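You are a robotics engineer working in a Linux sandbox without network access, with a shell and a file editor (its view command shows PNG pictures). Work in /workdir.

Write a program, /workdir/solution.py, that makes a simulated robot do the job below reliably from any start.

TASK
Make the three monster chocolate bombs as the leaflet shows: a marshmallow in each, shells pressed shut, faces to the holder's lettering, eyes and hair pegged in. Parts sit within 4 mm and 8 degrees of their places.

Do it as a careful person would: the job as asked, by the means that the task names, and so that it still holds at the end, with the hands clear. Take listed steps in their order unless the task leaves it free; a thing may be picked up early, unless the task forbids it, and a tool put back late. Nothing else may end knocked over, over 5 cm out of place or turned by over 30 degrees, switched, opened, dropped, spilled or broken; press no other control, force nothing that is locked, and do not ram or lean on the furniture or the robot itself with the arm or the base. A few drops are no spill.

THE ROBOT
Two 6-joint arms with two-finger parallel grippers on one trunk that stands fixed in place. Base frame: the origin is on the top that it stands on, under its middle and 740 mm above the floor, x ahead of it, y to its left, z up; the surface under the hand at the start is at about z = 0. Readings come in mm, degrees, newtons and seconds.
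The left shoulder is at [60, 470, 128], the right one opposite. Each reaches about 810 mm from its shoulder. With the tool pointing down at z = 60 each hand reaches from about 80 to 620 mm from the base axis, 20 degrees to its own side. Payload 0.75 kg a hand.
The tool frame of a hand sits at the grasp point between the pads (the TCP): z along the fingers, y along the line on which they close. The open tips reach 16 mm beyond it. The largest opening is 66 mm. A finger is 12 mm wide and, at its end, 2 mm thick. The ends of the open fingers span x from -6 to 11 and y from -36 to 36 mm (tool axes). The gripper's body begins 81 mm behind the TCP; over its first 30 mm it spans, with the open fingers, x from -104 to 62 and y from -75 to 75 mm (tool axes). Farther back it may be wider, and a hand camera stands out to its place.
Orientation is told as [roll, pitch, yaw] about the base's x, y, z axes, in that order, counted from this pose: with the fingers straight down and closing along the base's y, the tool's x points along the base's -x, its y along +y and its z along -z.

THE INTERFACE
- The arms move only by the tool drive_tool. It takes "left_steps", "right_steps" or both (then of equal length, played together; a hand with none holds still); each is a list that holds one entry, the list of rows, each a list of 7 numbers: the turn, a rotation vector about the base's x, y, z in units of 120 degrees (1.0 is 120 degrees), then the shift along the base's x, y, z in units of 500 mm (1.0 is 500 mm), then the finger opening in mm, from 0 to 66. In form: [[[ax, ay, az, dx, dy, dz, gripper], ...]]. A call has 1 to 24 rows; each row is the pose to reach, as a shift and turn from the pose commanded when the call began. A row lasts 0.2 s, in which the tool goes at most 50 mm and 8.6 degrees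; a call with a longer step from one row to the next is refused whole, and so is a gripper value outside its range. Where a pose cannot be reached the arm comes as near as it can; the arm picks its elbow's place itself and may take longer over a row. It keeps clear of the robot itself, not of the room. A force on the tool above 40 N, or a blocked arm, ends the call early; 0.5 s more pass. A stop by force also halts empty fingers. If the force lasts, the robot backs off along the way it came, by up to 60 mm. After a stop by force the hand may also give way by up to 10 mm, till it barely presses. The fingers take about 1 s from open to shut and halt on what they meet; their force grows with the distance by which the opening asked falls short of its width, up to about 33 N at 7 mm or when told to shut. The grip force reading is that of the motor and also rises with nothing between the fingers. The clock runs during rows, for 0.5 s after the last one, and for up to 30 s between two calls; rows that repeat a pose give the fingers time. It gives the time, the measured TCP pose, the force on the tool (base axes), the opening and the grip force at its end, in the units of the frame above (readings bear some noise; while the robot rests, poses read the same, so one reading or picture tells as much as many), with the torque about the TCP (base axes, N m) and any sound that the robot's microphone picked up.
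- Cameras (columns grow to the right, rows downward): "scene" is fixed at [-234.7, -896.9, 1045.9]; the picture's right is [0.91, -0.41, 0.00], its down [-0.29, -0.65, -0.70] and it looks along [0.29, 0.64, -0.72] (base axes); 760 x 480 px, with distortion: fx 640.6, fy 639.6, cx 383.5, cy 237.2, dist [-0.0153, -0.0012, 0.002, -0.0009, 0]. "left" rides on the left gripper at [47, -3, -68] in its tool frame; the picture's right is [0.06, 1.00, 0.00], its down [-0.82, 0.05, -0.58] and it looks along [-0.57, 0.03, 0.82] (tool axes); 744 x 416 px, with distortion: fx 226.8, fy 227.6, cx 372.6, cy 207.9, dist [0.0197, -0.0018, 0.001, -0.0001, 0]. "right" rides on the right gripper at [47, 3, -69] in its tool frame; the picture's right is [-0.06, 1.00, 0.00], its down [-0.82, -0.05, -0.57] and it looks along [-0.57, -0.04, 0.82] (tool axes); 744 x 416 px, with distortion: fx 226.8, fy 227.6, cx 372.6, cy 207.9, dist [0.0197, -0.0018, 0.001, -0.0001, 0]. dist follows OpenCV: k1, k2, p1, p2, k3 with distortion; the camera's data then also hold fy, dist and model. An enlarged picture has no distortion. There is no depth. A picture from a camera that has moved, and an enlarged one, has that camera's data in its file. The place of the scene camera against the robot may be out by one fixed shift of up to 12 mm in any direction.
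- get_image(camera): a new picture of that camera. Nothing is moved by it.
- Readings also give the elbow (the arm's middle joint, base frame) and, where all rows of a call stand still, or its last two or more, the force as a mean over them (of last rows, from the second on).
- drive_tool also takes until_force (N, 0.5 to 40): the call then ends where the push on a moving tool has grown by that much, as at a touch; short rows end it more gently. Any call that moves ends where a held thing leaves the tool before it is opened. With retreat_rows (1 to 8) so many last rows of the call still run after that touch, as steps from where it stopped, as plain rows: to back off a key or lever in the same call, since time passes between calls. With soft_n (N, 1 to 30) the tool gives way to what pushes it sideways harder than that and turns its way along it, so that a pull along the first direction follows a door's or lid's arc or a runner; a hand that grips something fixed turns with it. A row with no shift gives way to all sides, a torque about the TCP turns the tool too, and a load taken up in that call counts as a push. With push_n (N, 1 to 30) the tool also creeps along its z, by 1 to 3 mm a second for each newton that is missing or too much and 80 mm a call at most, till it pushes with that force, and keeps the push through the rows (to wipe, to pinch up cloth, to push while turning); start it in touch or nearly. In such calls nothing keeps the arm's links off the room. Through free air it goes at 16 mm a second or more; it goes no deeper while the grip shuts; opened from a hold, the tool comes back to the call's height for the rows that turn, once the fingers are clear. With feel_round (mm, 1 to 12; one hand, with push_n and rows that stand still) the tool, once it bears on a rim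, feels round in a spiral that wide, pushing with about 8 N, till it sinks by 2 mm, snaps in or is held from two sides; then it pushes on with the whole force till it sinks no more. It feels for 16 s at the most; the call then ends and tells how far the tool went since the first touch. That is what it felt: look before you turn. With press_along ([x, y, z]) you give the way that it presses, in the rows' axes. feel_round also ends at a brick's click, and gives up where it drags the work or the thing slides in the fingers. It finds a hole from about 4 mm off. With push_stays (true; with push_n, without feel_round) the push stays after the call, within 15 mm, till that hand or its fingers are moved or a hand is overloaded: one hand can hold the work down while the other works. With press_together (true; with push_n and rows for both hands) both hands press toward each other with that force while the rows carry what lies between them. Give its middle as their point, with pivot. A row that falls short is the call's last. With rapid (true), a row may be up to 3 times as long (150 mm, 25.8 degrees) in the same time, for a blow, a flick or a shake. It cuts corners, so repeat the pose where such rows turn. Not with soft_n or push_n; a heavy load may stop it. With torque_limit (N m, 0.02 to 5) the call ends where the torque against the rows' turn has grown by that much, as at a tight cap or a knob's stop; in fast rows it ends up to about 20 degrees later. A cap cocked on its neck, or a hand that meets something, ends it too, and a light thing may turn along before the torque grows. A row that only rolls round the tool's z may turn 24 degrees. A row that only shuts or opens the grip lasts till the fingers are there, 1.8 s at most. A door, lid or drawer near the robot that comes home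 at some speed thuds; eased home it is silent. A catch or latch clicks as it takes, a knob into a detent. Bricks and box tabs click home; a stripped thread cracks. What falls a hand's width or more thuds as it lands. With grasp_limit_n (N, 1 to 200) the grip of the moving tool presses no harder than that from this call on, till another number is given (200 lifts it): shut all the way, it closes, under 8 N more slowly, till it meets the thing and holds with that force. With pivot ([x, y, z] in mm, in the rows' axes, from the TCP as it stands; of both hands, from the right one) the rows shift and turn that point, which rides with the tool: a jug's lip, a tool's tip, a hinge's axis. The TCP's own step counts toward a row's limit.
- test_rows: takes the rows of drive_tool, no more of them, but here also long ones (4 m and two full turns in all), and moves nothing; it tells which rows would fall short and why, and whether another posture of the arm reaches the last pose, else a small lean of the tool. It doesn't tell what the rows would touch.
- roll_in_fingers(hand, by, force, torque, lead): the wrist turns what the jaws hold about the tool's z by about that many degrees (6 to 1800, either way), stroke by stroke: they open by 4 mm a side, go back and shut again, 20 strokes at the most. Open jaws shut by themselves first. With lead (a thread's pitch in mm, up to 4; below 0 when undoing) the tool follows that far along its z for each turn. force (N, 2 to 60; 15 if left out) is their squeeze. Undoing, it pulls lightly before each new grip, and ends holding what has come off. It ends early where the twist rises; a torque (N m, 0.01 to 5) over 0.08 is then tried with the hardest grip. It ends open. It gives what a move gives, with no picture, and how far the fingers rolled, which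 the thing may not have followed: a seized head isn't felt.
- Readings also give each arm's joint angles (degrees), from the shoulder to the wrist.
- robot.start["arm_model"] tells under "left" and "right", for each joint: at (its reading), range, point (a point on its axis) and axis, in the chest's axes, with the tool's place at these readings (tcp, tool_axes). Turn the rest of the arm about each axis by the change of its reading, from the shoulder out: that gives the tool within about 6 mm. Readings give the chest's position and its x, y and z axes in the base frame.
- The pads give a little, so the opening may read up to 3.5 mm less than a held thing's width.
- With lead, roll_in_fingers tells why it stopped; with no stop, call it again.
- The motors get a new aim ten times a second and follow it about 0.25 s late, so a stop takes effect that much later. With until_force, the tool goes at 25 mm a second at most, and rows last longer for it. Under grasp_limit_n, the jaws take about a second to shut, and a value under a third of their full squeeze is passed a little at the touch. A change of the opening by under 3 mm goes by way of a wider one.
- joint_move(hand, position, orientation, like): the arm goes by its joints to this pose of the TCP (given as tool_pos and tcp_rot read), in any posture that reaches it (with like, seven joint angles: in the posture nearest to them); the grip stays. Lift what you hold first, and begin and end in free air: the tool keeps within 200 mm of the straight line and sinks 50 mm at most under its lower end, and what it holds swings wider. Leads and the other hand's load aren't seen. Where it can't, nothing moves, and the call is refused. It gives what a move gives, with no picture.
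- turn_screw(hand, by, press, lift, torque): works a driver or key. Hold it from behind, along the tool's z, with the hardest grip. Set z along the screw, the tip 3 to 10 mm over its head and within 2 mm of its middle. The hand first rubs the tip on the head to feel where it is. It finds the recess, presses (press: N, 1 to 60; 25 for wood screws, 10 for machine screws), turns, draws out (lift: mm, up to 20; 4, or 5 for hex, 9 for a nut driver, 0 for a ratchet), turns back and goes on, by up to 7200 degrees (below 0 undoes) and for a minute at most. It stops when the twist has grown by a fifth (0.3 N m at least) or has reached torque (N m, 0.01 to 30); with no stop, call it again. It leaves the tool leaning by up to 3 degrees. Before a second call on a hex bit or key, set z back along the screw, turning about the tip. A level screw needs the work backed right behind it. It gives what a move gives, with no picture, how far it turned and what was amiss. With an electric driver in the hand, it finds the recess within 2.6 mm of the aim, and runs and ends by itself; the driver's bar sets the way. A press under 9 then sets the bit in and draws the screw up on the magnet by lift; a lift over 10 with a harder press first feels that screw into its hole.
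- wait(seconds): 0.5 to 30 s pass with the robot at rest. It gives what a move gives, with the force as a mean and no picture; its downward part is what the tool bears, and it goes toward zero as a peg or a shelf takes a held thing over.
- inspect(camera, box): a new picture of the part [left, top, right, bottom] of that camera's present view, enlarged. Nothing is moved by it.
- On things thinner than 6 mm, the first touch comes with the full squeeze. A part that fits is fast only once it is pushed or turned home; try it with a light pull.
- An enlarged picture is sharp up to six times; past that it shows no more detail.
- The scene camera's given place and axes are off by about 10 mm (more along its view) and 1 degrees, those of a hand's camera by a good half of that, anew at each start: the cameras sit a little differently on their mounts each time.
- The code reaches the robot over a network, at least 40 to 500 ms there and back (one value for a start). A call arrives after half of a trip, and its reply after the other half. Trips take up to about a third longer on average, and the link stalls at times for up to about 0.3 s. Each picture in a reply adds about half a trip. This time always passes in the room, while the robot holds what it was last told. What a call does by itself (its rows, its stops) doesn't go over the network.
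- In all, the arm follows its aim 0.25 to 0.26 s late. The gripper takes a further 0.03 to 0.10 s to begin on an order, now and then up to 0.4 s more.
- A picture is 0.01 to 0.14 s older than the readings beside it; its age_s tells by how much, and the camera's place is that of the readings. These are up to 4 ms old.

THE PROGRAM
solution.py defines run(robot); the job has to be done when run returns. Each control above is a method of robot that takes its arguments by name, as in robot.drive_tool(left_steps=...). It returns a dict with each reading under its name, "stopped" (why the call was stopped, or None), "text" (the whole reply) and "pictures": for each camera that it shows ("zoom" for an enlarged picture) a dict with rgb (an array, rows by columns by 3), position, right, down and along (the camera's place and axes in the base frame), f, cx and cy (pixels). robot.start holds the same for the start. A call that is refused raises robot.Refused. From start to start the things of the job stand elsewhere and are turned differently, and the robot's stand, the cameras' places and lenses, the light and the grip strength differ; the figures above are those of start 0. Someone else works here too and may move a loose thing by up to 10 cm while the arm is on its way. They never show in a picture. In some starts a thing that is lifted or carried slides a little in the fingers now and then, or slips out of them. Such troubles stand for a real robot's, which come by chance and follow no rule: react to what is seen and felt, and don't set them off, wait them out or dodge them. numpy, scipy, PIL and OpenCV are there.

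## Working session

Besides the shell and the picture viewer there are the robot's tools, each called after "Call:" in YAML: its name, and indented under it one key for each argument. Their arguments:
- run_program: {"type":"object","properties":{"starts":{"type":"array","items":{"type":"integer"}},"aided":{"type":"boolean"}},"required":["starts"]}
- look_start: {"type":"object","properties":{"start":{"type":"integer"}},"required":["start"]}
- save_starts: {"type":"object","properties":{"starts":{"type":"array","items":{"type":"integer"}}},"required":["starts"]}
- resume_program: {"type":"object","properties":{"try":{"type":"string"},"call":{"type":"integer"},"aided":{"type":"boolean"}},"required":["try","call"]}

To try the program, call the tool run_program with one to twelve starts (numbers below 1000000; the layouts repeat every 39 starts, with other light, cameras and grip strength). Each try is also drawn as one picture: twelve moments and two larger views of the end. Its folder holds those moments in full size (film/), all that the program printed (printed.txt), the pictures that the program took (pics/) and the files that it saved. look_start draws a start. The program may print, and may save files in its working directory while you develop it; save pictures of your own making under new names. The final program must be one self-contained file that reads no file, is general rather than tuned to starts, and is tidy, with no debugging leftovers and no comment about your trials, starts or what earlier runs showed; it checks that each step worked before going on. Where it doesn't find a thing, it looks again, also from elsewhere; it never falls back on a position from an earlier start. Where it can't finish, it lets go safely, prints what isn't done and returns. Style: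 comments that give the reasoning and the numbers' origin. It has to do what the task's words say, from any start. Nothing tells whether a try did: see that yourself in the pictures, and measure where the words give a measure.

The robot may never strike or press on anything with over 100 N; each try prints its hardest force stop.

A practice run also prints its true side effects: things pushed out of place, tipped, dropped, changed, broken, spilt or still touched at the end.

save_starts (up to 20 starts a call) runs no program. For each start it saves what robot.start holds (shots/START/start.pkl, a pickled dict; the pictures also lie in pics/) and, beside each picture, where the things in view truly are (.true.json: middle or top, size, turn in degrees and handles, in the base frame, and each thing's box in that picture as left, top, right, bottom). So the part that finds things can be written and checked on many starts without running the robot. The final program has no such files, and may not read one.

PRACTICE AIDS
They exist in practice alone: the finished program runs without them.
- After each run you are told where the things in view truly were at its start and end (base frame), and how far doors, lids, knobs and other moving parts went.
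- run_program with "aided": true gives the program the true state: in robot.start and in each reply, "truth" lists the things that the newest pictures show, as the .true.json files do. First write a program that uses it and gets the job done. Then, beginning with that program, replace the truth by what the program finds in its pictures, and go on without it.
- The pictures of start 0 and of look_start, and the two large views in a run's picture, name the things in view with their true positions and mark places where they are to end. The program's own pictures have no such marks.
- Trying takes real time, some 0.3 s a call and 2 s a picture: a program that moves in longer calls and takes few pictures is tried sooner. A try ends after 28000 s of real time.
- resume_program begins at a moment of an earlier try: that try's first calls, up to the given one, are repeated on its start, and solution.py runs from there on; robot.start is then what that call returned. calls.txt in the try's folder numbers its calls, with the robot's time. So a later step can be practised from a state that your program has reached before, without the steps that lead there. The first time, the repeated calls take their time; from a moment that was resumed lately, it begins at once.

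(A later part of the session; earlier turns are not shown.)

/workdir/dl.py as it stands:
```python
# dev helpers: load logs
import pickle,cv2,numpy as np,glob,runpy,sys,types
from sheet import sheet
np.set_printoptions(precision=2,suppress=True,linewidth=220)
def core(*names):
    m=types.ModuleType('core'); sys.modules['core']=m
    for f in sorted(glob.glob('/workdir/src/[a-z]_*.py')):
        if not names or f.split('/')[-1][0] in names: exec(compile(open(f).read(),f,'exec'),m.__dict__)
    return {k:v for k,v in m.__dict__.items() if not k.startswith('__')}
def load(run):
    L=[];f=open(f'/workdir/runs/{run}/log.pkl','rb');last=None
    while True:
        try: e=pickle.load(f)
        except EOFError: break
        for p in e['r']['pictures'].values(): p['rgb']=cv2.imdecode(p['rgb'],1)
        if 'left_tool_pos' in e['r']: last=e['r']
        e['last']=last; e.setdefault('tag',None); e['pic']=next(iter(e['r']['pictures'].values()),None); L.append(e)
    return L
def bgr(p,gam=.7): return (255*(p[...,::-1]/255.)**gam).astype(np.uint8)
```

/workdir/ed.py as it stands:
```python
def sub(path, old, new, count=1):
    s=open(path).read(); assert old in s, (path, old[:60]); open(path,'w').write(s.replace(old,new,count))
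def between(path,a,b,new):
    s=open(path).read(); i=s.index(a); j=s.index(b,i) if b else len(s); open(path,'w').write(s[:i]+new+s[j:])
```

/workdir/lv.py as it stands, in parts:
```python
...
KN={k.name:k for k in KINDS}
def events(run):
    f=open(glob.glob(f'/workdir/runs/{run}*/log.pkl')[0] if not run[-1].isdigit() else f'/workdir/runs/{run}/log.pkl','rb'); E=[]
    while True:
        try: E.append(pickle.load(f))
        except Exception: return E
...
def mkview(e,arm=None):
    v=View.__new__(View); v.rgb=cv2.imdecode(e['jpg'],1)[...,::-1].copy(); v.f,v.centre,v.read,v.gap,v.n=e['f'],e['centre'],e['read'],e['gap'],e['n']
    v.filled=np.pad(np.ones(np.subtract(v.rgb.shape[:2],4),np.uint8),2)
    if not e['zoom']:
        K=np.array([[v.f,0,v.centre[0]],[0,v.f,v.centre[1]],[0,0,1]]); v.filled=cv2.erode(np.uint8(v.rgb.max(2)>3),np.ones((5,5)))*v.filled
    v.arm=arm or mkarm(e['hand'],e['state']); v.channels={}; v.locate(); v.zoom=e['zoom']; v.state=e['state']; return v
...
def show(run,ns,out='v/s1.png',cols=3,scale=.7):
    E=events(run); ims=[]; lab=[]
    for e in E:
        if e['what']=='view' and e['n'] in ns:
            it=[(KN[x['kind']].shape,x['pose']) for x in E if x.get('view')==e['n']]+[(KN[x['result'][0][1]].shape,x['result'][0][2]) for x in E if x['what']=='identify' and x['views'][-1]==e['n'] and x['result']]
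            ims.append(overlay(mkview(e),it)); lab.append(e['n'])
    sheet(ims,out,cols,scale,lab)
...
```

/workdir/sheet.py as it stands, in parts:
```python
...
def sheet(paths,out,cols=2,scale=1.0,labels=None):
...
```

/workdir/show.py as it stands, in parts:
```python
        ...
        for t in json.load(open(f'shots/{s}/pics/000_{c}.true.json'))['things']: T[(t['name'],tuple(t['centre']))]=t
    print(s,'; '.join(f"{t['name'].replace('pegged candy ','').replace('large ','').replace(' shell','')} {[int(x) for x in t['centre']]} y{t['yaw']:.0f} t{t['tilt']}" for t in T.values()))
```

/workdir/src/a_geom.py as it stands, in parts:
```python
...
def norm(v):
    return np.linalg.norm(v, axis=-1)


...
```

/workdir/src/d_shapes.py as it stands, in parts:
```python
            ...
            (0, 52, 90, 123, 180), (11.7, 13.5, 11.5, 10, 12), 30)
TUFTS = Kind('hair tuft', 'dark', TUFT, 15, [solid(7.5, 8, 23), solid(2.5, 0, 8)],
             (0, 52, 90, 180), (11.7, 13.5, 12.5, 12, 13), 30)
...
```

```bash
cd /workdir; awk '/PLAN green face/{f=1} f' runs/016_start9/notes.txt | sed 's/  */ /g; s/pegged ca/eye/g; s/hair tuft/tuft/g; s/large mar/mm/g; s/green fac/gF/g; s/green bot/gB/g; s/orange fa/oF/g; s/orange bo/oB/g; s/purple fa/pF/g; s/purple bo/pB/g' | cut -c1-230 | head -150
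```

```text
[256 445s] PLAN gFe shell [359. 394. 29.] tilt 1 cost 0.1 left lean 8 to goal [276.1 -65.2 49.1] tilt 0.1@-176 yaw 5 0.2s
[259 453s] truth
[259 453s] follow gFe s True 0.85 moved [-2.1 -0. 0.9 1.7 -0.6 0.6] [357.4 393.4 17.9] tilt 1.8@-157 yaw 8
[262 457s] descend 3 miss [1. 0.2 1.4] rot 0.4 F [ 1.4 -0.7 1.7]
[263 459s] grip 53.4
[266 466s] truth gB[278. -64. 38.] t0 y-61.0; mm[280. -64. 45.] t0 y71.0;
[266 466s] check_hold gFe s True 0.7 moved [-0.1 1.1 -0. -0.2 0.7 -0.6] [283.9 -31.3 81.9] tilt 0.2@27 yaw 5
[266 466s] check_base gBtom True 0.81 moved [-1.9 0.4 0.4 -0.1 -0. -0. ] [274.2 -64.8 26.5] tilt 0.1@102 yaw 5
[270 472s] descend 4 miss [-0.1 0. 3.7] rot 0.4 F [-2.1 4.7 0.6]
[271 474s] push 0.0 miss [-0.6 1. -3.8] F [ 0.3 -1.7 -1.9] gap 53.4
[272 475s] push 0.0 miss [-0.6 1.8 -3.5] F [ 4.2 -6.7 -0.3] gap 53.4
[273 477s] push -5.0 miss [-0.2 1.3 -1.5] F [ 1.6 -2.8 2.6] gap 53.4
[274 477s] truth gB[278. -66. 38.] t1 y-64.0; mm[280. -65. 45.] t1 y68.0;
[275 478s] push 0.0 miss [-0.3 1.5 -1.6] F [ 3.6 -4.8 4.1] gap 53.4
[276 480s] push 0.0 miss [ 0.5 0.2 -5.1] F [-1.9 3.7 -0.6] gap 53.4
[277 480s] truth gB[278. -65. 38.] t0 y-63.0; mm[280. -65. 45.] t0 y69.0;
[278 482s] push 0.0 miss [-0.9 0.4 -2. ] F [ 0.6 -0.5 1. ] gap 53.4
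[279 484s] push -10.0 miss [-0.3 1.1 -0.5] F [ 2.1 -3.7 13.5] gap 53.5
[280 484s] truth gB[278. -65. 38.] t3 y-62.0; mm[280. -65. 46.] t3 y70.0;
[281 486s] push 0.0 miss [ 0. 0.6 -1.1] F [-2.7 7.3 0.2] gap 53.5
[282 488s] push 0.0 miss [-0.4 -0.6 -2.1] F [ 0.1 1. -2. ] gap 53.0
[283 488s] truth gB[278. -65. 39.] t3 y-61.0; mm[279. -65. 47.] t3 y72.0;
[284 490s] push 0.0 miss [-1.6 1.6 -1.3] F [ 4.6 -8.2 1.4] gap 53.0
[285 492s] push -15.0 miss [-0.7 -0.8 -0.6] F [-1. 3.2 8.3] gap 53.0
[286 492s] truth gB[278. -65. 38.] t4 y-62.0; mm[280. -64. 46.] t4 y71.0;
[287 494s] push 0.0 miss [-0.8 -0.4 -1. ] F [-0.2 1.9 1.4] gap 53.0
[288 496s] push 0.0 miss [-0.5 -0.6 -1.5] F [ 0.4 -0.9 -2. ] gap 53.0
[289 496s] truth gB[278. -65. 39.] t4 y-61.0; mm[280. -65. 46.] t4 y71.0;
[290 498s] push 0.0 miss [-1.3 1.7 -2.2] F [ 4. -5.8 1.1] gap 53.2
[291 501s] push -20.0 miss [-0.6 -0.3 -0.2] F [-0.3 1.9 11.7] gap 52.7
[291 501s] clock: 501.1
left_tool_pos: [278.5, -62.0, 63.7]
left_tcp_rot: [-1.0, 7.2, 70.5]
left_contact_force: [-0.5, 1.9, 12.0]
left_mean force: [-0.3, 1.9, 11.72]
left_ft_torque: [-0.12, 0.1, 0.04]
left_finger_gap: 52.7
left_gripper_force: 10.3
left_joint angles: [66.2, 45.6, 0.0, 50.9, 4.3, 77.6, 136.1]
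left_elbow: [161.7, 236.7, 296.0]
right_tool_pos: [293.7, -471.1, 217.7]
right_tcp_rot: [-0.7, -1.7, 0.4]
right_contact_force: [0.9, 0.6, 0.8]
right_mean force: [0.45, -0.08, -0.01]
right_ft_torque: [-0.01, 0.01, 0.07]
right_finger_gap: 27.7
right_gripper_force: 0.0
right_joint angles: [0.3, -24.8, 0.0, 116.4, -0.7, 86.8, -0.1]
right_elbow: [-11.8, -471.2, 422.9]
left joints allow a turn about the tool's z of: [310.0, -40.0]
chest position: [-0.0, -0.1, 128.1]
chest axes: [[1.0, 0.0, 0.0001], [0.0, 1.0, 0.0], [-0.0001, 0.0, 1.0]] ['stopped', 'text', 'clock', 'left_tool_pos', 'left_tcp_rot', 'left_contact_force', 'left_mean force', 'left_ft_torque', 'left_finger_gap', 'left_gripper_force
[292 501s] truth gB[278. -66. 39.] t6 y-64.0; mm[279. -65. 46.] t6 y69.0;
[293 503s] push 0.0 miss [-0.5 -0.7 -0.3] F [-0.8 3.7 2.4] gap 52.7
[294 505s] push 0.0 miss [ 0.7 1.3 -4.6] F [ 1.5 -1.7 -2.4] gap 52.7
[295 505s] truth gB[277. -68. 43.] t6 y-64.0; mm[278. -67. 51.] t6 y69.0;
[296 507s] push 0.0 miss [-0.9 1.3 -1.4] F [ 2.6 -6.5 0.8] gap 52.7
[297 512s] push -26.0 miss [-0.5 -0.9 0.7] F [ 1. -0.6 18.4] gap 52.4
[298 512s] truth gB[278. -66. 39.] t7 y-65.0; mm[280. -65. 47.] t7 y68.0;
[299 514s] push 0.0 miss [-0.4 -1.1 0.2] F [-1.2 2. 2.3] gap 52.4
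[300 516s] push 0.0 miss [-0.5 0.6 -6.6] F [-1.1 3.9 -2.5] gap 52.4
[301 516s] truth gB[278. -67. 46.] t8 y-65.0; mm[280. -66. 53.] t8 y67.0;
[302 518s] push 0.0 miss [-1.1 1.5 -0.9] F [ 2.9 -4.6 2.4] gap 52.4
[303 519s] push 0.0 miss [-1. 1.3 -0.7] F [-0.7 4.2 -0.7] gap 52.4
[306 522s] truth gB[280. -66. 38.] t0 y-66.0; mm[282. -66. 45.] t0 y67.0;
[306 522s] follow gFe s True 0.72 moved [ 1.7 -1.8 1.3 0.5 -2. -4.8] [275.8 -66.6 50.8] tilt 2.1@-170 yaw 0
[306 522s] PLAN oFce shell [160. 368. 28.] tilt 1 cost 0.4 left lean 15 to goal [269.9 17.6 49. ] tilt 0.2@26 yaw 5 0.2s
[308 527s] truth
[308 527s] follow oFce True 0.87 moved [ 0.4 0.4 0.9 -1. 0.1 0.3] [160.9 368. 17.1] tilt 0.4@95 yaw -176
[311 532s] descend 3 miss [-0. 0.1 -0.9] rot 0.3 F [ 0.3 -1.3 2.7]
[312 534s] grip 52.0
[316 544s] truth oB[273. 19. 38.] t0 y-88.0; mm[274. 18. 45.] t0 y-164.0;
[316 544s] check_hold oFce True 0.81 moved [ 0.5 -0.9 -1.4 1.8 -1.2 1.4] [245. 38.5 78.1] tilt 2.0@-130 yaw 6
[316 544s] check_base oBtto True 0.76 moved [-0.5 -0.3 1.2 -0.1 -0.1 -0. ] [269.3 17.2 27.1] tilt 0.1@135 yaw 5
[323 553s] descend 7 miss [-0.6 0.3 2.7] rot 1.0 F [ 0.4 -2.2 1. ]
[324 554s] push 0.0 miss [ 0.3 -1.3 -2.1] F [ 0.8 -2.3 1.3] gap 51.4
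[325 556s] push 0.0 miss [ 0.1 -0.9 0.4] F [ 1. -2.1 1.2] gap 51.4
[326 558s] TEXT ['heard: snap']
[326 558s] push -5.0 miss [ 0.2 -1.3 1.5] F [ 0.4 -2.2 6.7] gap 51.4
[327 558s] truth oB[272. 19. 38.] t1 y-88.0; mm[273. 18. 45.] t1 y-164.0;
[328 559s] push 0.0 miss [ 0.2 -2.3 1.5] F [ 0.1 -0.6 4.7] gap 51.4
[329 561s] push 0.0 miss [ 1.1 -2.6 0.1] F [ 0. 1. -3.2] gap 51.4
[330 561s] truth oB[271. 20. 39.] t1 y-88.0; mm[272. 19. 47.] t1 y-163.0;
[331 563s] push 0.0 miss [ 0.8 -1.1 1.2] F [ 2.2 -3.4 -0.9] gap 51.4
[332 565s] push -10.0 miss [ 1. -2.2 1.1] F [-0.6 1.3 2. ] gap 51.4
[333 565s] truth oB[271. 19. 38.] t1 y-88.0; mm[273. 19. 45.] t1 y-164.0;
[334 566s] push 0.0 miss [ 1. -2.4 1.2] F [-0.7 1.9 2.3] gap 51.4
[335 568s] push 0.0 miss [ 1.7 -2.3 -1. ] F [ 0.9 -1.2 -2.7] gap 51.4
[336 568s] truth oB[271. 20. 40.] t1 y-88.0; mm[272. 19. 48.] t1 y-163.0;
[337 570s] push 0.0 miss [ 0. -0.6 -0.6] F [ 0.9 -2.2 0.9] gap 51.4
[338 573s] push -15.0 miss [ 0.7 -1.5 1.7] F [-2. 3.8 13.9] gap 51.4
[339 573s] truth oB[272. 19. 38.] t1 y-88.0; mm[273. 18. 45.] t1 y-163.0;
[340 575s] push 0.0 miss [ 0.7 -1.6 1.5] F [0. 0. 4.6] gap 51.4
[341 577s] push 0.0 miss [ 0.4 -0.7 -1.9] F [ 1.8 -2.3 -1. ] gap 51.4
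[342 577s] truth oB[272. 18. 41.] t1 y-88.0; mm[273. 17. 49.] t1 y-163.0;
[343 579s] push 0.0 miss [ 0.4 -1. 1.1] F [-1. 1.3 0.5] gap 51.4
[344 582s] push -20.0 miss [ 0.6 -1.3 1.5] F [ 1. -1.4 14.7] gap 51.4
[345 582s] truth oB[272. 19. 38.] t1 y-88.0; mm[273. 18. 45.] t1 y-164.0;
[346 584s] push 0.0 miss [ 0.7 -2. 1.7] F [ 0.6 -1.3 5.4] gap 51.4
[347 586s] push 0.0 miss [ 1.5 -3.2 0.4] F [ 0.4 0.7 -3.9] gap 51.4
[348 586s] truth oB[271. 21. 39.] t1 y-88.0; mm[272. 20. 46.] t1 y-163.0;
[349 588s] push 0.0 miss [ 0.4 -1.2 1. ] F [ 2.8 -5.5 -0.2] gap 51.4
[350 592s] push -26.0 miss [ 1. -2.1 1.9] F [ 0.8 -1.4 15.8] gap 51.4
[351 592s] truth oB[271. 19. 38.] t1 y-88.0; mm[272. 19. 45.] t1 y-164.0;
[352 593s] push 0.0 miss [ 1.1 -2.3 1.8] F [ 0.7 -1.2 5.5] gap 51.4
[353 596s] push 0.0 miss [ 1.5 -3.2 0.1] F [-0.1 0.1 -2.9] gap 51.4
[354 596s] truth oB[271. 20. 39.] t1 y-88.0; mm[272. 20. 47.] t1 y-164.0;
[355 598s] push 0.0 miss [-0.4 -0.2 -0.6] F [ 1.7 -3. 1.2] gap 51.4
[356 598s] push 0.0 miss [-0.4 -0.2 -0.6] F [ 1.6 -2.6 0.3] gap 51.4
[359 602s] truth oB[272. 18. 38.] t0 y-87.0; mm[273. 18. 45.] t0 y-162.0;
[359 602s] follow oFce True 0.77 moved [-0.7 -0.2 -2.2 0.1 -0.6 1.5] [268.6 17. 48. ] tilt 0.7@-178 yaw 6
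[359 602s] PLAN pFce shell [402. 251. 30.] tilt 0 cost 0.1 left lean 7 to goal [263.2 104.1 49.1] tilt 0.3@-159 yaw 5 0.2s
[362 612s] truth
[362 612s] follow pFce True 0.78 moved [-1.6 0.3 -0.1 2.1 -0.6 0.2] [400. 250.9 18. ] tilt 2.6@-104 yaw 117
[366 618s] descend 4 miss [-0.3 -0.1 0.2] rot 1.9 F [ 1.6 -1.3 1.5]
[367 619s] grip 53.0
[370 627s] truth mm[266. 106. 45.] t0 y-94.0; pB[265. 104. 38.] t0 y-5.0;
[370 627s] check_hold pFce False 0.55 moved [ 0.6 0.1 0.9 -1.5 -0.1 -0. ] [299.1 101.3 83.1] tilt 1.4@93 yaw 5
[370 627s] check_base pBtto True 0.81 moved [-0.7 0.5 0.7 0. 0. -0. ] [262.5 104.7 26.8] tilt 0.0@-1 yaw 5
[375 634s] descend 5 miss [0.4 0.1 1.1] rot 0.6 F [ 1.5 -1.3 1.6]
[376 635s] push 0.0 miss [ 0.3 -0. -3.5] F [0.6 0. 1.4] gap 52.6
[377 637s] push 0.0 miss [ 0.4 0.3 -1.5] F [ 0.4 -0.1 1. ] gap 52.6
[378 639s] push -5.0 miss [0.3 0.1 0.1] F [ 0.8 -0.9 7.3] gap 52.8
[379 640s] push -10.0 miss [0.4 0.1 0.2] F [-0.8 2.3 8.8] gap 52.7
[380 642s] push -15.0 miss [0.5 0.1 0.3] F [-0.8 2.4 12.6] gap 52.7
[381 644s] push -20.0 miss [0.4 0.1 0.3] F [ 2.1 -2.8 14.2] gap 52.7
[382 646s] push -26.0 miss [0.5 0.1 0.6] F [ 1.2 -1.6 22.8] gap 52.7
[383 648s] push 0.0 miss [0.6 0.1 0.2] F [ 1.1 -1.1 5.6] gap 52.7
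[386 651s] truth mm[265. 105. 45.] t0 y-93.0; pB[264. 104. 38.] t0 y-3.0;
[386 651s] follow pFce True 0.74 moved [-0.8 0.1 -0.8 -0.6 -0.7 2.3] [261.7 104.8 49. ] tilt 1.0@139 yaw 7
[386 651s] PLAN eye [166. -70. 20.] tilt 0 cost 0.0 right lean 0 to goal [279.4 -57.2 71.4] tilt 2.1@-170 yaw 0 1.5s
[389 661s] truth eye[169. -70. 21.] t0 y-70.0;
[389 661s] follow eye True 0.98 moved [-0.2 0.4 -0.9 -0.5 -0.8 0. ] [166.2 -70. 11. ] tilt 0.9@144 yaw 3
[392 666s] descend 3 miss [-1.2 0.2 0.3] rot 0.5 F [0.7 1.5 1.5]
[393 668s] grip 13.6
[396 674s] truth gB[280. -66. 38.] t0 y-66.0; eye[284. -40. 118.] t2 y-149.0; mm[282. -66. 45.] t0 y67.0;
[396 674s] check_hold eye True 0.92 moved [-0.2 0.4 -0.3 -2.4 0.4 -0.1] [282. -40.3 107.6] tilt 2.2@136 yaw -77
[396 674s] check_base gFe s True 0.8 moved [ 1.2 0.1 -0.3 -0.4 -1.5 -0.1] [277. -66.4 50.5] tilt 1.5@166 yaw -0
[400 680s] descend 4 miss [ 0.2 0.2 -0. ] rot 0.4 F [0.1 1.1 1.1]
[401 681s] push 0.0 miss [-0. 0.3 -5.1] F [-0.7 0. 0.6] gap 13.6
[402 683s] push 0.0 miss [-0.4 0.3 -2.4] F [0. 0.6 1.3] gap 13.6
[403 685s] TEXT ['heard: snap']
[403 685s] push -5.0 miss [0.2 0.8 2.3] F [0.4 1.2 3.3] gap 13.6
[404 685s] truth gB[280. -66. 38.] t0 y-66.0; eye[284. -57. 78.] t3 y-151.0; mm[282. -66. 45.] t0 y67.0;
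[405 686s] push 0.0 miss [0.7 0.7 2.4] F [0.4 0.9 3.5] gap 13.6
[406 688s] push 0.0 miss [ 0.5 0.8 -2.9] F [-0.5 0.5 -3. ] gap 13.6
[407 688s] truth gB[280. -66. 38.] t0 y-65.0; eye[284. -57. 84.] t3 y-151.0; mm[282. -65. 45.] t0 y67.0;
[408 690s] push 0.0 miss [-0.8 -0.1 -0.7] F [2.5 3.7 0.8] gap 13.6
[409 693s] push -10.0 miss [0.7 1.6 2.5] F [-1. -0.9 6.3] gap 13.6
[410 693s] truth gB[280. -66. 38.] t1 y-67.0; eye[284. -58. 78.] t3 y-151.0; mm[281. -66. 45.] t1 y66.0;
```

View /workdir/runs/016_start9/film.png

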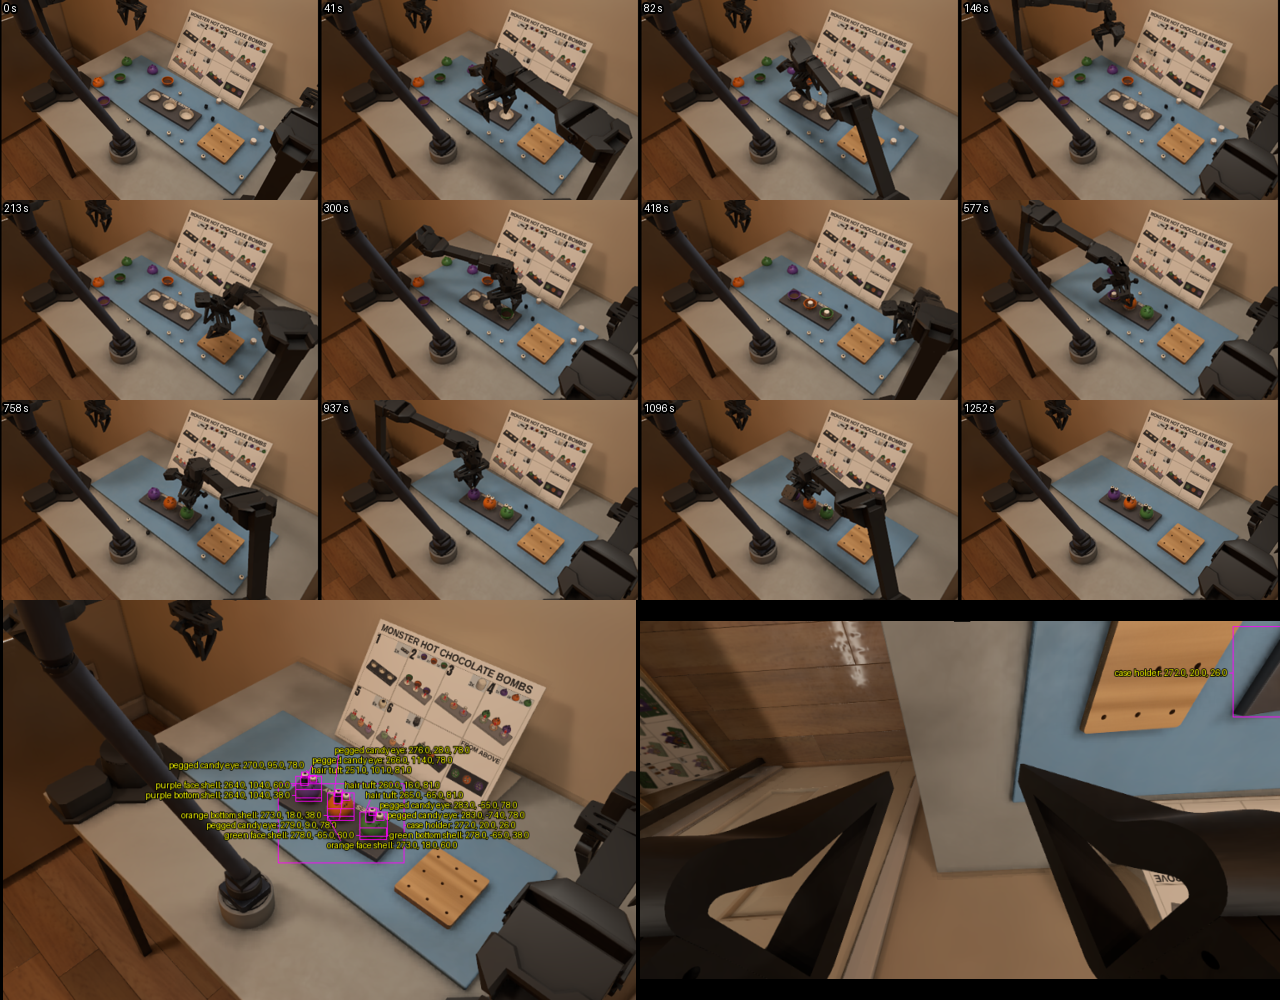

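```bash
cd /workdir; cat > nt.sh <<'EOF'
#!/bin/bash
# nt.sh RUN FROM TO [grep -E pattern]
awk -v a=$2 -v b=$3 '{n=substr($1,2)+0} /^\[/ && n>=a && n<=b' /workdir/runs/$1/notes.txt | grep -E "${4:-.}" | sed -E 's/^\[([0-9]+) [0-9]+s\]/\1/; s/  */ /g; s/\[ /[/g; s/ \]/]/g; s/pegged ca/eye/g; s/hair tuft/tuft/g; s/large mar|marshmallow/mm/g; s/ (bo(t(t(om?)?)?)?)( shell)?/B/g; s/ (fa(c(e( s(h(ell)?)?)?)?)?)/F/g; s/green/g/g; s/orange/o/g; s/purple/p/g; s/check_//; s/\.0([] ;])/\1/g; s/\.([] ])/\1/g' | cut -c1-${W:-200}
EOF
chmod +x nt.sh; ./nt.sh 016_start9 411 760 'TEXT|PLAN|TROUB|push -(5|26)|descend|follow|base' | head -120; python3 - <<'EOF'
from lv import *
E=events('016_start9'); ims=[];lab=[]
for e in E:
    if e['what']=='view' and e['n'] in (404,407,410,413,295,301):
        ims.append(bgr(mkview(e).rgb,.7)); lab.append(e['n'])
sheet(ims,'v/s1.png',3,.6,lab)
EOF
```

```text
427 push -26 miss [1.3 1.1 3.3] F [0.1 1.2 13] gap 13.6
436 follow eye True 0.95 moved [1.4 -0.7 -2.1 -0.4 0.7 -0] [282.2 -57.6 68.8] tilt 1.1@135 yaw -0
436 PLAN eye [170 -132 21] tilt 0 cost 0 right lean 0 to goal [280.8 -75.8 71] tilt 1.5@166 yaw -0 1.2s
438 follow eye True 0.98 moved [-0.1 0.8 -1 -0.4 0.6 -0] [169.9 -130.9 11.2] tilt 0.5@37 yaw 1
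441 descend 3 miss [0.6 0.4 0.4] rot 0.3 F [-0.2 -0.3 2.3]
445 base gF True 0.86 moved [0.1 0 -1.1 0.4 -0.8 -5.2] [277.1 -66.4 49.3] tilt 0.9@-159 yaw -5
449 descend 4 miss [0.2 -0 0.3] rot 0.3 F [-0.5 2 2.1]
452 push -5 miss [0.4 0.1 1.2] F [-0.7 -0.9 1.3] gap 13.7
476 push -26 miss [0.1 1.8 2.8] F [-0.4 -0.4 17.8] gap 13.9
485 follow eye True 0.95 moved [1.1 0.7 -0.4 -0.9 0 -0] [281.4 -75.7 69.4] tilt 1.0@145 yaw -5
485 PLAN eye [173 -230 21] tilt 0 cost 0 right lean 0 to goal [271.6 26.9 68.4] tilt 0.7@-178 yaw 6 1.0s
487 follow eye True 0.99 moved [-0.4 0.7 -1.5 -0.4 0.6 -0] [172.6 -228.9 10.9] tilt 0.5@36 yaw 1
490 descend 3 miss [-0.2 -1.2 0.2] rot 0.4 F [-0.4 -0.2 1.8]
494 base oF True 0.74 moved [0.9 0.7 -0.2 0.1 -0.9 0] [269.5 17.7 47.8] tilt 0.9@-172 yaw 6
501 descend 7 miss [1.4 0.8 1.5] rot 0.2 F [-2.3 -0.4 -1.9]
504 push -5 miss [0.9 0.7 -1.7] F [-1 -1.7 1] gap 13.7
508 push -26 miss [0.5 0.2 1.6] F [0.2 3.2 13.9] gap 13.7
512 follow eye True 0.93 moved [-0.5 -0.3 0.6 -0.8 0.5 -0] [271.9 27.3 68.9] tilt 0.7@119 yaw 6
512 PLAN eye [367 44 21] tilt 0 cost 0 left lean 0 to goal [274.5 8.7 68.2] tilt 0.9@-172 yaw 6 0.9s
516 follow eye True 0.98 moved [-0.9 -0.9 -0.9 -0.3 -0.9 -0] [366.1 43.2 12] tilt 0.9@-177 yaw 17
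519 descend 3 miss [0.3 0.7 0.7] rot 0.2 F [-0.3 1.4 0.2]
524 base oF True 0.8 moved [-0.2 -0.3 0.2 -0.4 0.2 -0.8] [269.3 17.4 48] tilt 0.5@64 yaw 6
528 descend 4 miss [0.2 -0.4 -0.9] rot 0.4 F [1 -2.5 1.8]
531 push -5 miss [-0.2 0.1 -0.3] F [0.4 0.4 7.5] gap 13.9
535 push -26 miss [0.3 -0.2 0.4] F [1.4 -2.7 24] gap 13.9
539 follow eye True 0.88 moved [-0.9 1.6 0.2 0.7 0.3 -0] [273.7 10.1 68.6] tilt 0.6@-29 yaw 6
539 PLAN eye [111 102 8] tilt 0 cost 0 left lean 0 to goal [264.6 114.9 69.3] tilt 1.0@139 yaw 7 0.4s
542 follow eye True 0.94 moved [-1.3 0.2 -1.5 -0.6 -0.9 -0] [109.8 101.9 -1.7] tilt 1.0@167 yaw 26
545 descend 3 miss [0.7 0.2 -0.2] rot 0.4 F [1.1 -1.6 1.8]
551 base pF True 0.76 moved [-0.7 -0.8 -0.2 0.2 -1.4 0.4] [261 104 48.8] tilt 1.4@-173 yaw 7
558 descend 7 miss [-0.5 -0.4 1.7] rot 0.3 F [-0.5 -0.4 0.6]
561 push -5 miss [0.6 -0.1 0.4] F [-0.7 1.2 1.9] gap 13.9
562 TEXT ['heard: snap']
565 push -26 miss [0.4 -0.3 1.7] F [1.2 -1 16.2] gap 13.9
569 follow eye True 0.9 moved [-1.7 -0.7 -0.8 -0.7 0.1 -0] [261.8 113.2 68.5] tilt 1.5@157 yaw 7
569 PLAN eye [195 -371 21] tilt 0 cost 0.3 right lean 15 to goal [265.9 95.1 69.3] tilt 1.4@-173 yaw 7 0.2s
572 follow eye True 0.99 moved [-0.6 -0 -0.5 -0.1 0.1 -0] [194.7 -371 11.7] tilt 0.1@75 yaw -2
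577 descend 5 miss [-0.2 0.1 1.4] rot 0.5 F [0.8 -0.4 0]
581 base pF True 0.82 moved [-0.1 -0.8 -0.8 -0.4 -0.7 2.6] [260.9 103.2 48] tilt 0.8@152 yaw 10
584 descend 3 miss [0.5 0.3 0.1] rot 0.3 F [-1 -2.8 0.3]
587 push -5 miss [-0.1 -0.1 0.3] F [1.8 3.2 8.4] gap 13.6
591 push -26 miss [-0.5 2.4 3.7] F [2 4.1 18.6] gap 13.6
595 follow eye True 0.95 moved [-0.2 0.2 0.6 0.1 0.2 0] [266.3 94.9 69.2] tilt 0.6@155 yaw 10
595 PLAN tuft [377 -91 24] tilt 0 cost 0.1 right lean 7 to goal [263.7 -65.3 69.6] tilt 0.9@-159 yaw -5 0.8s
597 follow tuft True 0.71 moved [1.1 0.8 0.1 0 -0.5 -0] [378.4 -90 13] tilt 0.5@-175 yaw -2
601 descend 4 miss [-0.1 0.3 -0.3] rot 0.2 F [-0.5 0.9 1.3]
605 base gF True 0.84 moved [-0 0 0.2 -1 0.4 4.6] [277.1 -66.4 49.5] tilt 1.1@73 yaw -1
612 descend 7 miss [0.8 1.2 1.8] rot 0.9 F [-1.3 -1 0.5]
615 push -5 miss [1.8 -2.7 -5.8] F [-0.6 -0.8 13.3] gap 13.7
639 push -26 miss [-0.2 -0.1 1.6] F [-2.8 -2.7 19.4] gap 13.7
648 follow tuft True 0.72 moved [-1.2 0.2 0.1 -0.3 -0.2 0] [262.8 -65.7 70] tilt 1.4@86 yaw -1
648 PLAN tuft [340 -151 24] tilt 0 cost 0.2 right lean 7 to goal [256.3 16.2 68.5] tilt 0.5@64 yaw 6 0.6s
650 follow tuft True 0.61 moved [0.9 1.3 0.8 -0.2 -0.5 -0] [340.6 -149.7 13.8] tilt 0.5@160 yaw -29
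653 descend 3 miss [0.5 -0.1 1] rot 0.3 F [-0.2 -0.1 2]
658 base oF True 0.74 moved [-0.7 1.3 0.8 -0.2 0.3 0] [268.6 18.7 48.8] tilt 0.4@37 yaw 6
662 descend 4 miss [0.2 0.1 0.7] rot 1.5 F [0.8 2.2 2.9]
665 push -5 miss [-1.7 -2 -8.7] F [-0.9 -0.6 13.2] gap 13.7
669 push -26 miss [0.7 0.6 3.6] F [-1 -1.9 21.4] gap 11.5
673 follow tuft False 0.31 moved [-0.2 -2.4 0.2 -0.1 -0.1 0] [255.4 15.1 69.4] tilt 0.4@53 yaw 6
673 TROUBLE the tuft did not stay where it was put [255.62 17.53 80.23]
682 PLAN tuft [117 -5 11] tilt 0 cost 0 left lean 0 to goal [255.6 17.5 69.2] tilt 0.4@37 yaw 6 0.6s
684 follow tuft True 0.59 moved [2 0.5 0.4 -0 0.3 -0] [119.3 -4.8 0.8] tilt 0.2@15 yaw -5
691 descend 7 miss [0.3 0.5 -3.6] rot 1 F [-2.4 5.5 20.2]
696 base oF True 0.7 moved [0.4 -2.4 -0 -0.2 0.5 1.3] [269 16.3 48.7] tilt 0.5@26 yaw 7
699 descend 3 miss [-0.3 0.2 -0.5] rot 0.4 F [0.1 -1.7 1.8]
702 push -5 miss [0.9 -0.6 0.3] F [1 -4.4 6.6] gap 13.7
706 push -26 miss [0.8 -1 3] F [-1.2 1.7 21.2] gap 13.8
710 follow tuft True 0.52 moved [0.1 0.2 -2.8 0.3 0.3 -0] [256.2 15 66.4] tilt 0.8@-8 yaw 7
710 PLAN tuft [222 22 32] tilt 87 cost 7.9 left lean 3 via [416.6 348.4 19.3] tilt 90.0@45 yaw 45 1.5s
712 follow tuft True 0.75 moved [-1.4 0.8 -0.2 -0.5 3.3 -1.5] [209.4 20.4 31.4] tilt 90.8@9 yaw -110
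715 descend 3 miss [-0.2 0.1 -0.8] rot 0.2 F [0.1 -1.9 1]
722 descend 3 miss [-0.4 -0 -0.5] rot 1 F [0.1 0 1.5]
725 follow tuft True 0.73 moved [0.8 -1.1 0.1 -1.1 1.1 -1.3] [417.4 347.3 19.4] tilt 91.6@44 yaw -136
725 PLAN tuft [425 355 19] tilt 92 cost 4.6 left lean 47 to goal [247.6 101 68.3] tilt 0.8@152 yaw 10 0.2s
727 follow tuft True 0.59 moved [-0 1.4 -2 3.8 -4.2 -5.5] [417.3 348.6 17.3] tilt 85.9@38 yaw 40
734 descend 7 miss [-0.6 0.4 -2.6] rot 1.3 F [1.5 0.4 16.1]
739 base pF True 0.74 moved [1.4 -0.6 0.6 0.1 -1.5 -0.8] [262.3 102.6 48.7] tilt 1.5@-178 yaw 9
745 descend 6 miss [-0.6 0.1 -0.8] rot 1.5 F [-0.2 -1.1 7.7]
748 push -5 miss [-1.5 -0.2 -2.9] F [-0.2 1.6 12.3] gap 14.0
752 push -26 miss [2.8 0.9 5] F [-0.2 -1.4 23] gap 13.4
756 follow tuft True 0.56 moved [2.2 -0.9 -0.3 -0.4 -0.1 -0] [250.9 99.6 68.4] tilt 1.6@166 yaw 9
```

View /workdir/v/s1.png

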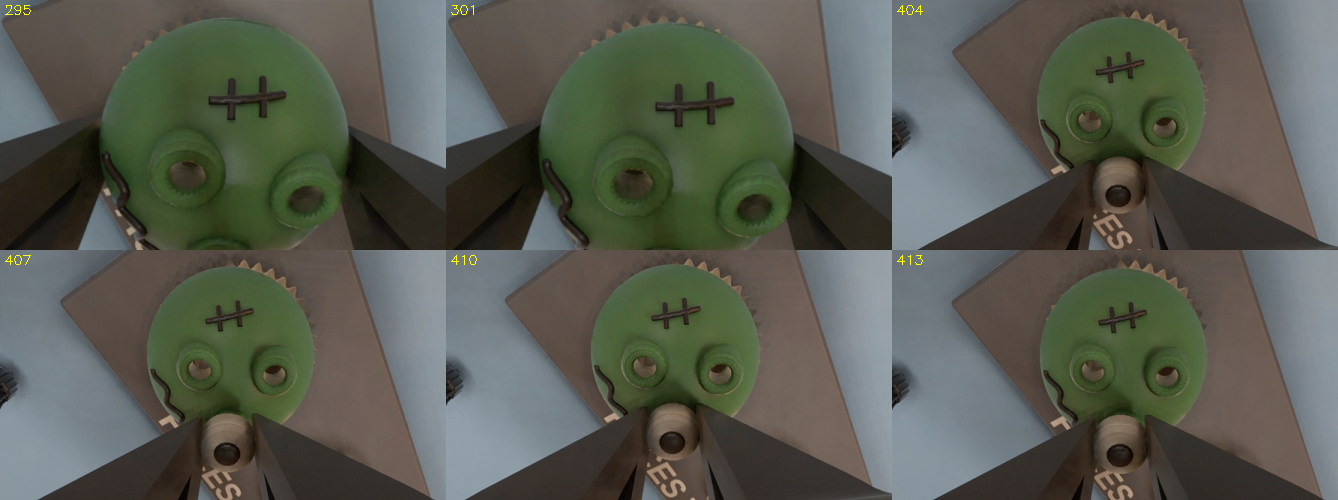

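```bash
cd /workdir; python3 - <<'EOF'
from lv import *
E=events('016_start9'); last=None
for e in E:
    if e['what']=='drive' and e['push'] is not None and abs(e['push'][1][2])>1: last=(e['push'][1][2],e['force'][2].round(0))
    if e['what']=='view' and (400<e['n']<486 or 612<e['n']<650) and e['truth']:
        p=np.array([280,-65])
        print(e['n'],last,*[f"{t['name'].split()[-2 if 'shell' in t['name'] else -1][:4]}{t['centre']}t{t['tilt']}".replace('.0','').replace(' ','') for t in e['truth'] if 'holder' not in t['name'] and 'marsh' not in t['name'] and norm(np.array(t['centre'][:2])-p)<30])
print([t for t in e0['truth'] if 'eye' in t['name']][:1] if (e0:=[e for e in E if e['what']=='view' and e['n']==436][0]) else '')
EOF
./nt.sh 016_start9 611 712 'push|hold|TEXT|grip|id|spots' | head -70; grep -c snap runs/016_start9/notes.txt; cat runs/016_start9/printed.txt | head
```

```text
404 (np.float64(-5.0), np.float64(3.0)) bott[280,-66,38]t0 eye[284,-57,78]t3
407 (np.float64(-5.0), np.float64(3.0)) bott[280,-66,38]t0 eye[284,-57,84]t3
410 (np.float64(-10.0), np.float64(6.0)) bott[280,-66,38]t1 eye[284,-58,78]t3
413 (np.float64(-10.0), np.float64(6.0)) bott[279,-65,38]t0 eye[284,-57,84]t3
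416 (np.float64(-15.0), np.float64(7.0)) bott[280,-66,37]t0 eye[284,-58,78]t3
419 (np.float64(-15.0), np.float64(7.0)) bott[280,-66,38]t1 eye[284,-58,84]t2
422 (np.float64(-20.0), np.float64(8.0)) bott[279,-66,37]t0 eye[283,-58,78]t3
425 (np.float64(-20.0), np.float64(8.0)) bott[280,-66,38]t0 eye[284,-57,84]t2
428 (np.float64(-26.0), np.float64(13.0)) bott[279,-66,37]t0 eye[283,-58,78]t1
431 (np.float64(-26.0), np.float64(13.0)) bott[280,-66,38]t0 eye[285,-57,84]t1
436 (np.float64(-26.0), np.float64(13.0)) bott[280,-66,38]t0 eye[285,-57,78]t0
438 (np.float64(-26.0), np.float64(13.0)) bott[280,-66,38]t0 eye[285,-57,78]t0
445 (np.float64(-26.0), np.float64(13.0)) bott[280,-66,38]t0 eye[277,-60,117]t2 eye[285,-57,78]t0
453 (np.float64(-5.0), np.float64(1.0)) bott[280,-66,38]t0 eye[284,-76,78]t2 eye[285,-57,78]t0
456 (np.float64(-5.0), np.float64(1.0)) bott[280,-66,38]t0 eye[284,-76,82]t2 eye[285,-57,78]t0
459 (np.float64(-10.0), np.float64(3.0)) bott[280,-66,38]t2 eye[284,-77,78]t2 eye[284,-58,79]t2
462 (np.float64(-10.0), np.float64(3.0)) bott[280,-66,38]t0 eye[283,-76,82]t2 eye[284,-57,78]t0
465 (np.float64(-15.0), np.float64(10.0)) bott[280,-66,38]t1 eye[284,-77,78]t2 eye[284,-58,78]t2
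468 (np.float64(-15.0), np.float64(10.0)) bott[280,-66,38]t0 eye[284,-75,83]t3 eye[284,-56,78]t0
471 (np.float64(-20.0), np.float64(13.0)) bott[280,-66,38]t2 eye[285,-78,78]t2 eye[284,-59,79]t2
474 (np.float64(-20.0), np.float64(13.0)) bott[280,-67,38]t0 eye[284,-76,83]t3 eye[284,-57,78]t0
477 (np.float64(-26.0), np.float64(18.0)) bott[280,-66,38]t2 eye[284,-78,78]t2 eye[284,-58,78]t2
480 (np.float64(-26.0), np.float64(18.0)) bott[280,-67,38]t0 eye[284,-76,82]t2 eye[283,-58,78]t0
485 (np.float64(-26.0), np.float64(18.0)) bott[280,-66,38]t0 eye[284,-75,78]t0 eye[284,-57,78]t0
616 (np.float64(-5.0), np.float64(13.0)) bott[280,-65,38]t3 eye[282,-73,79]t3 eye[281,-55,79]t3 tuft[263,-62,88]t4
619 (np.float64(-5.0), np.float64(13.0)) bott[280,-65,38]t3 eye[282,-73,79]t3 eye[282,-55,79]t3 tuft[264,-65,86]t4
622 (np.float64(-10.0), np.float64(9.0)) bott[280,-65,37]t0 eye[283,-74,78]t3 eye[284,-55,78]t2 tuft[266,-65,81]t3
625 (np.float64(-10.0), np.float64(9.0)) bott[278,-65,38]t0 eye[282,-75,78]t0 eye[282,-56,78]t0 tuft[265,-65,85]t4
628 (np.float64(-15.0), np.float64(10.0)) bott[278,-65,37]t0 eye[282,-75,78]t2 eye[283,-57,78]t0 tuft[265,-65,81]t4
631 (np.float64(-15.0), np.float64(10.0)) bott[277,-66,38]t0 eye[281,-75,78]t0 eye[282,-56,78]t0 tuft[265,-65,86]t4
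634 (np.float64(-20.0), np.float64(14.0)) bott[278,-65,37]t0 eye[282,-75,78]t3 eye[283,-57,78]t1 tuft[265,-66,81]t3
637 (np.float64(-20.0), np.float64(14.0)) bott[277,-66,38]t0 eye[282,-75,78]t0 eye[282,-56,78]t0 tuft[264,-65,86]t4
640 (np.float64(-26.0), np.float64(19.0)) bott[278,-65,37]t1 eye[283,-74,78]t1 eye[283,-56,78]t2 tuft[265,-65,81]t4
643 (np.float64(-26.0), np.float64(19.0)) bott[277,-66,38]t0 eye[282,-75,78]t0 eye[281,-57,78]t0 tuft[264,-66,83]t4
648 (np.float64(-26.0), np.float64(19.0)) bott[278,-65,38]t0 eye[282,-74,78]t0 eye[283,-55,78]t0 tuft[265,-65,81]t0
[{'name': 'pegged candy eye', 'centre': [173.0, -131.0, 21.0], 'size': [15.0, 15.0, 18.0], 'yaw': 64.0, 'tilt': 0, 'foot_top_z': [12.0, 30.0]}]
613 push 0 miss [0.8 -1.3 -6.7] F [-1.2 -1.6 5.6] gap 13.7
614 push 0 miss [2 -2.9 -6.1] F [1.6 2.5 12.6] gap 13.7
615 push -5 miss [1.8 -2.7 -5.8] F [-0.6 -0.8 13.3] gap 13.7
617 push 0 miss [2.3 -2.3 -6.1] F [-2 -4.2 3.3] gap 13.7
618 push 0 miss [0.7 -0.4 -4.6] F [-0.9 -1.4 1.1] gap 13.7
620 push 0 miss [0.2 -0.6 -0.2] F [-0.2 1.4 2.1] gap 13.7
621 push -10 miss [-1.2 0.1 1] F [-0.6 -1.3 9.3] gap 13.7
623 push 0 miss [-1.2 0.1 0.8] F [-0.1 -0.7 5.6] gap 13.7
624 push 0 miss [0.1 -0.2 -3.5] F [1 -0.7 -3.1] gap 13.7
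626 push 0 miss [0.1 -1.5 -0.2] F [2.5 5.1 0.7] gap 13.7
627 push -15 miss [0.2 0.5 1.3] F [2.2 4.2 10.3] gap 13.7
629 push 0 miss [0.6 0.7 1.1] F [-0.4 0.6 3.9] gap 13.7
630 push 0 miss [0.3 0.1 -3.7] F [0.6 1.1 -0.9] gap 13.7
632 push 0 miss [-0.4 -0.7 -0.9] F [2.5 3.5 0.2] gap 13.7
633 push -20 miss [-0.1 0.6 1.1] F [-1.1 -0.6 14] gap 13.7
635 push 0 miss [0.3 0.6 0.8] F [-1.3 -1.5 3.4] gap 13.7
636 push 0 miss [0.8 0 -4] F [0.1 -0.1 -1.5] gap 13.7
638 push 0 miss [0 -0.5 0.1] F [0.4 3.2 0.7] gap 13.7
639 push -26 miss [-0.2 -0.1 1.6] F [-2.8 -2.7 19.4] gap 13.7
641 push 0 miss [-0 -0.2 1.2] F [0.5 -0.1 6.6] gap 13.7
642 push 0 miss [0.9 1.3 -1] F [-0.2 0.2 -2.2] gap 13.7
644 push 0 miss [-0.4 -1 0.1] F [3.5 5.1 1.9] gap 13.7
645 push 0 miss [-0.4 -0.9 0.1] F [1.3 2.8 1.1] gap 13.7
654 grip 13.7
658 hold tuft True 0.65 moved [-0.6 -0.2 -0.4 0.2 1.7 0] [241.9 18.4 106.5] tilt 1.3@-36 yaw 102
663 push 0 miss [-0.6 -1.7 -9.6] F [0.2 2.3 10] gap 13.7
664 push 0 miss [-1.1 -2.3 -9.3] F [-0.2 2.3 11.9] gap 13.7
665 push -5 miss [-1.7 -2 -8.7] F [-0.9 -0.6 13.2] gap 13.7
666 push -10 miss [-1.1 -1.8 -8] F [-0.2 0.1 16.2] gap 13.7
667 push -15 miss [-0.1 -0.5 -1.8] F [-0.9 -0.8 16.9] gap 13.8
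668 push -20 miss [0.1 0.1 -0.9] F [-0.7 -0 20.1] gap 14.3
669 push -26 miss [0.7 0.6 3.6] F [-1 -1.9 21.4] gap 11.5
670 push 0 miss [0.6 1.2 3] F [-1.1 -0.2 4.2] gap 11.5
673 TROUBLE the tuft did not stay where it was put [255.62 17.53 80.23]
680 spots dark[225 23]0.90 white[224 97]0.66 white[24 229]0.61 white[215 -367]0.55 white[50 210]0.53 white[255 -368]0.53 white[179 -367]0.51 white[302 -368]0.48 white[142 318]0.47 white[235 -386]0.47 
682 id dark [225 23 33] 1 tuft/87:0.78 tuft/53:0.51 tuft/0:0.40
682 spots white[224 97]0.64 white[24 229]0.61 white[215 -367]0.55 white[50 210]0.53 white[255 -368]0.53 white[179 -367]0.51 white[302 -368]0.48 white[235 -386]0.47 white[142 318]0.46 white[375 -369]0.
692 grip 13.7
696 hold tuft True 0.85 moved [1 -0.1 -1 0.1 1.5 -0] [241.2 13.2 99.9] tilt 1.7@16 yaw -148
700 push 0 miss [0.4 -1.3 -3.7] F [0.6 -0.8 1.9] gap 13.7
701 push 0 miss [0.6 -0.9 -0.1] F [-3.3 7.4 0.5] gap 13.7
702 push -5 miss [0.9 -0.6 0.3] F [1 -4.4 6.6] gap 13.7
703 push -10 miss [0.6 -1.1 0.4] F [-1.7 1.6 8.4] gap 13.7
704 push -15 miss [0.4 -1.1 0.6] F [-2.4 3.8 12.8] gap 13.5
705 push -20 miss [0.7 -1.5 0.5] F [-0.7 -0.8 13.7] gap 13.8
706 push -26 miss [0.8 -1 3] F [-1.2 1.7 21.2] gap 13.8
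707 push 0 miss [0.8 -1.2 2.6] F [0.9 -2.2 6.6] gap 13.8
3
```

```bash
cd /workdir; python3 - <<'EOF'
from ed import *
sub('lv.py',"it=[(KN[x['kind']].shape,x['pose'])","it=[(KN[x['kind']].shape if x['kind'] in KN else globals()[x['kind']],x['pose'])")
EOF
python3 lv.py 016_start9 597 605 650 658 684 696 712 727 739 673 710 756
```

```text
(no output)
```

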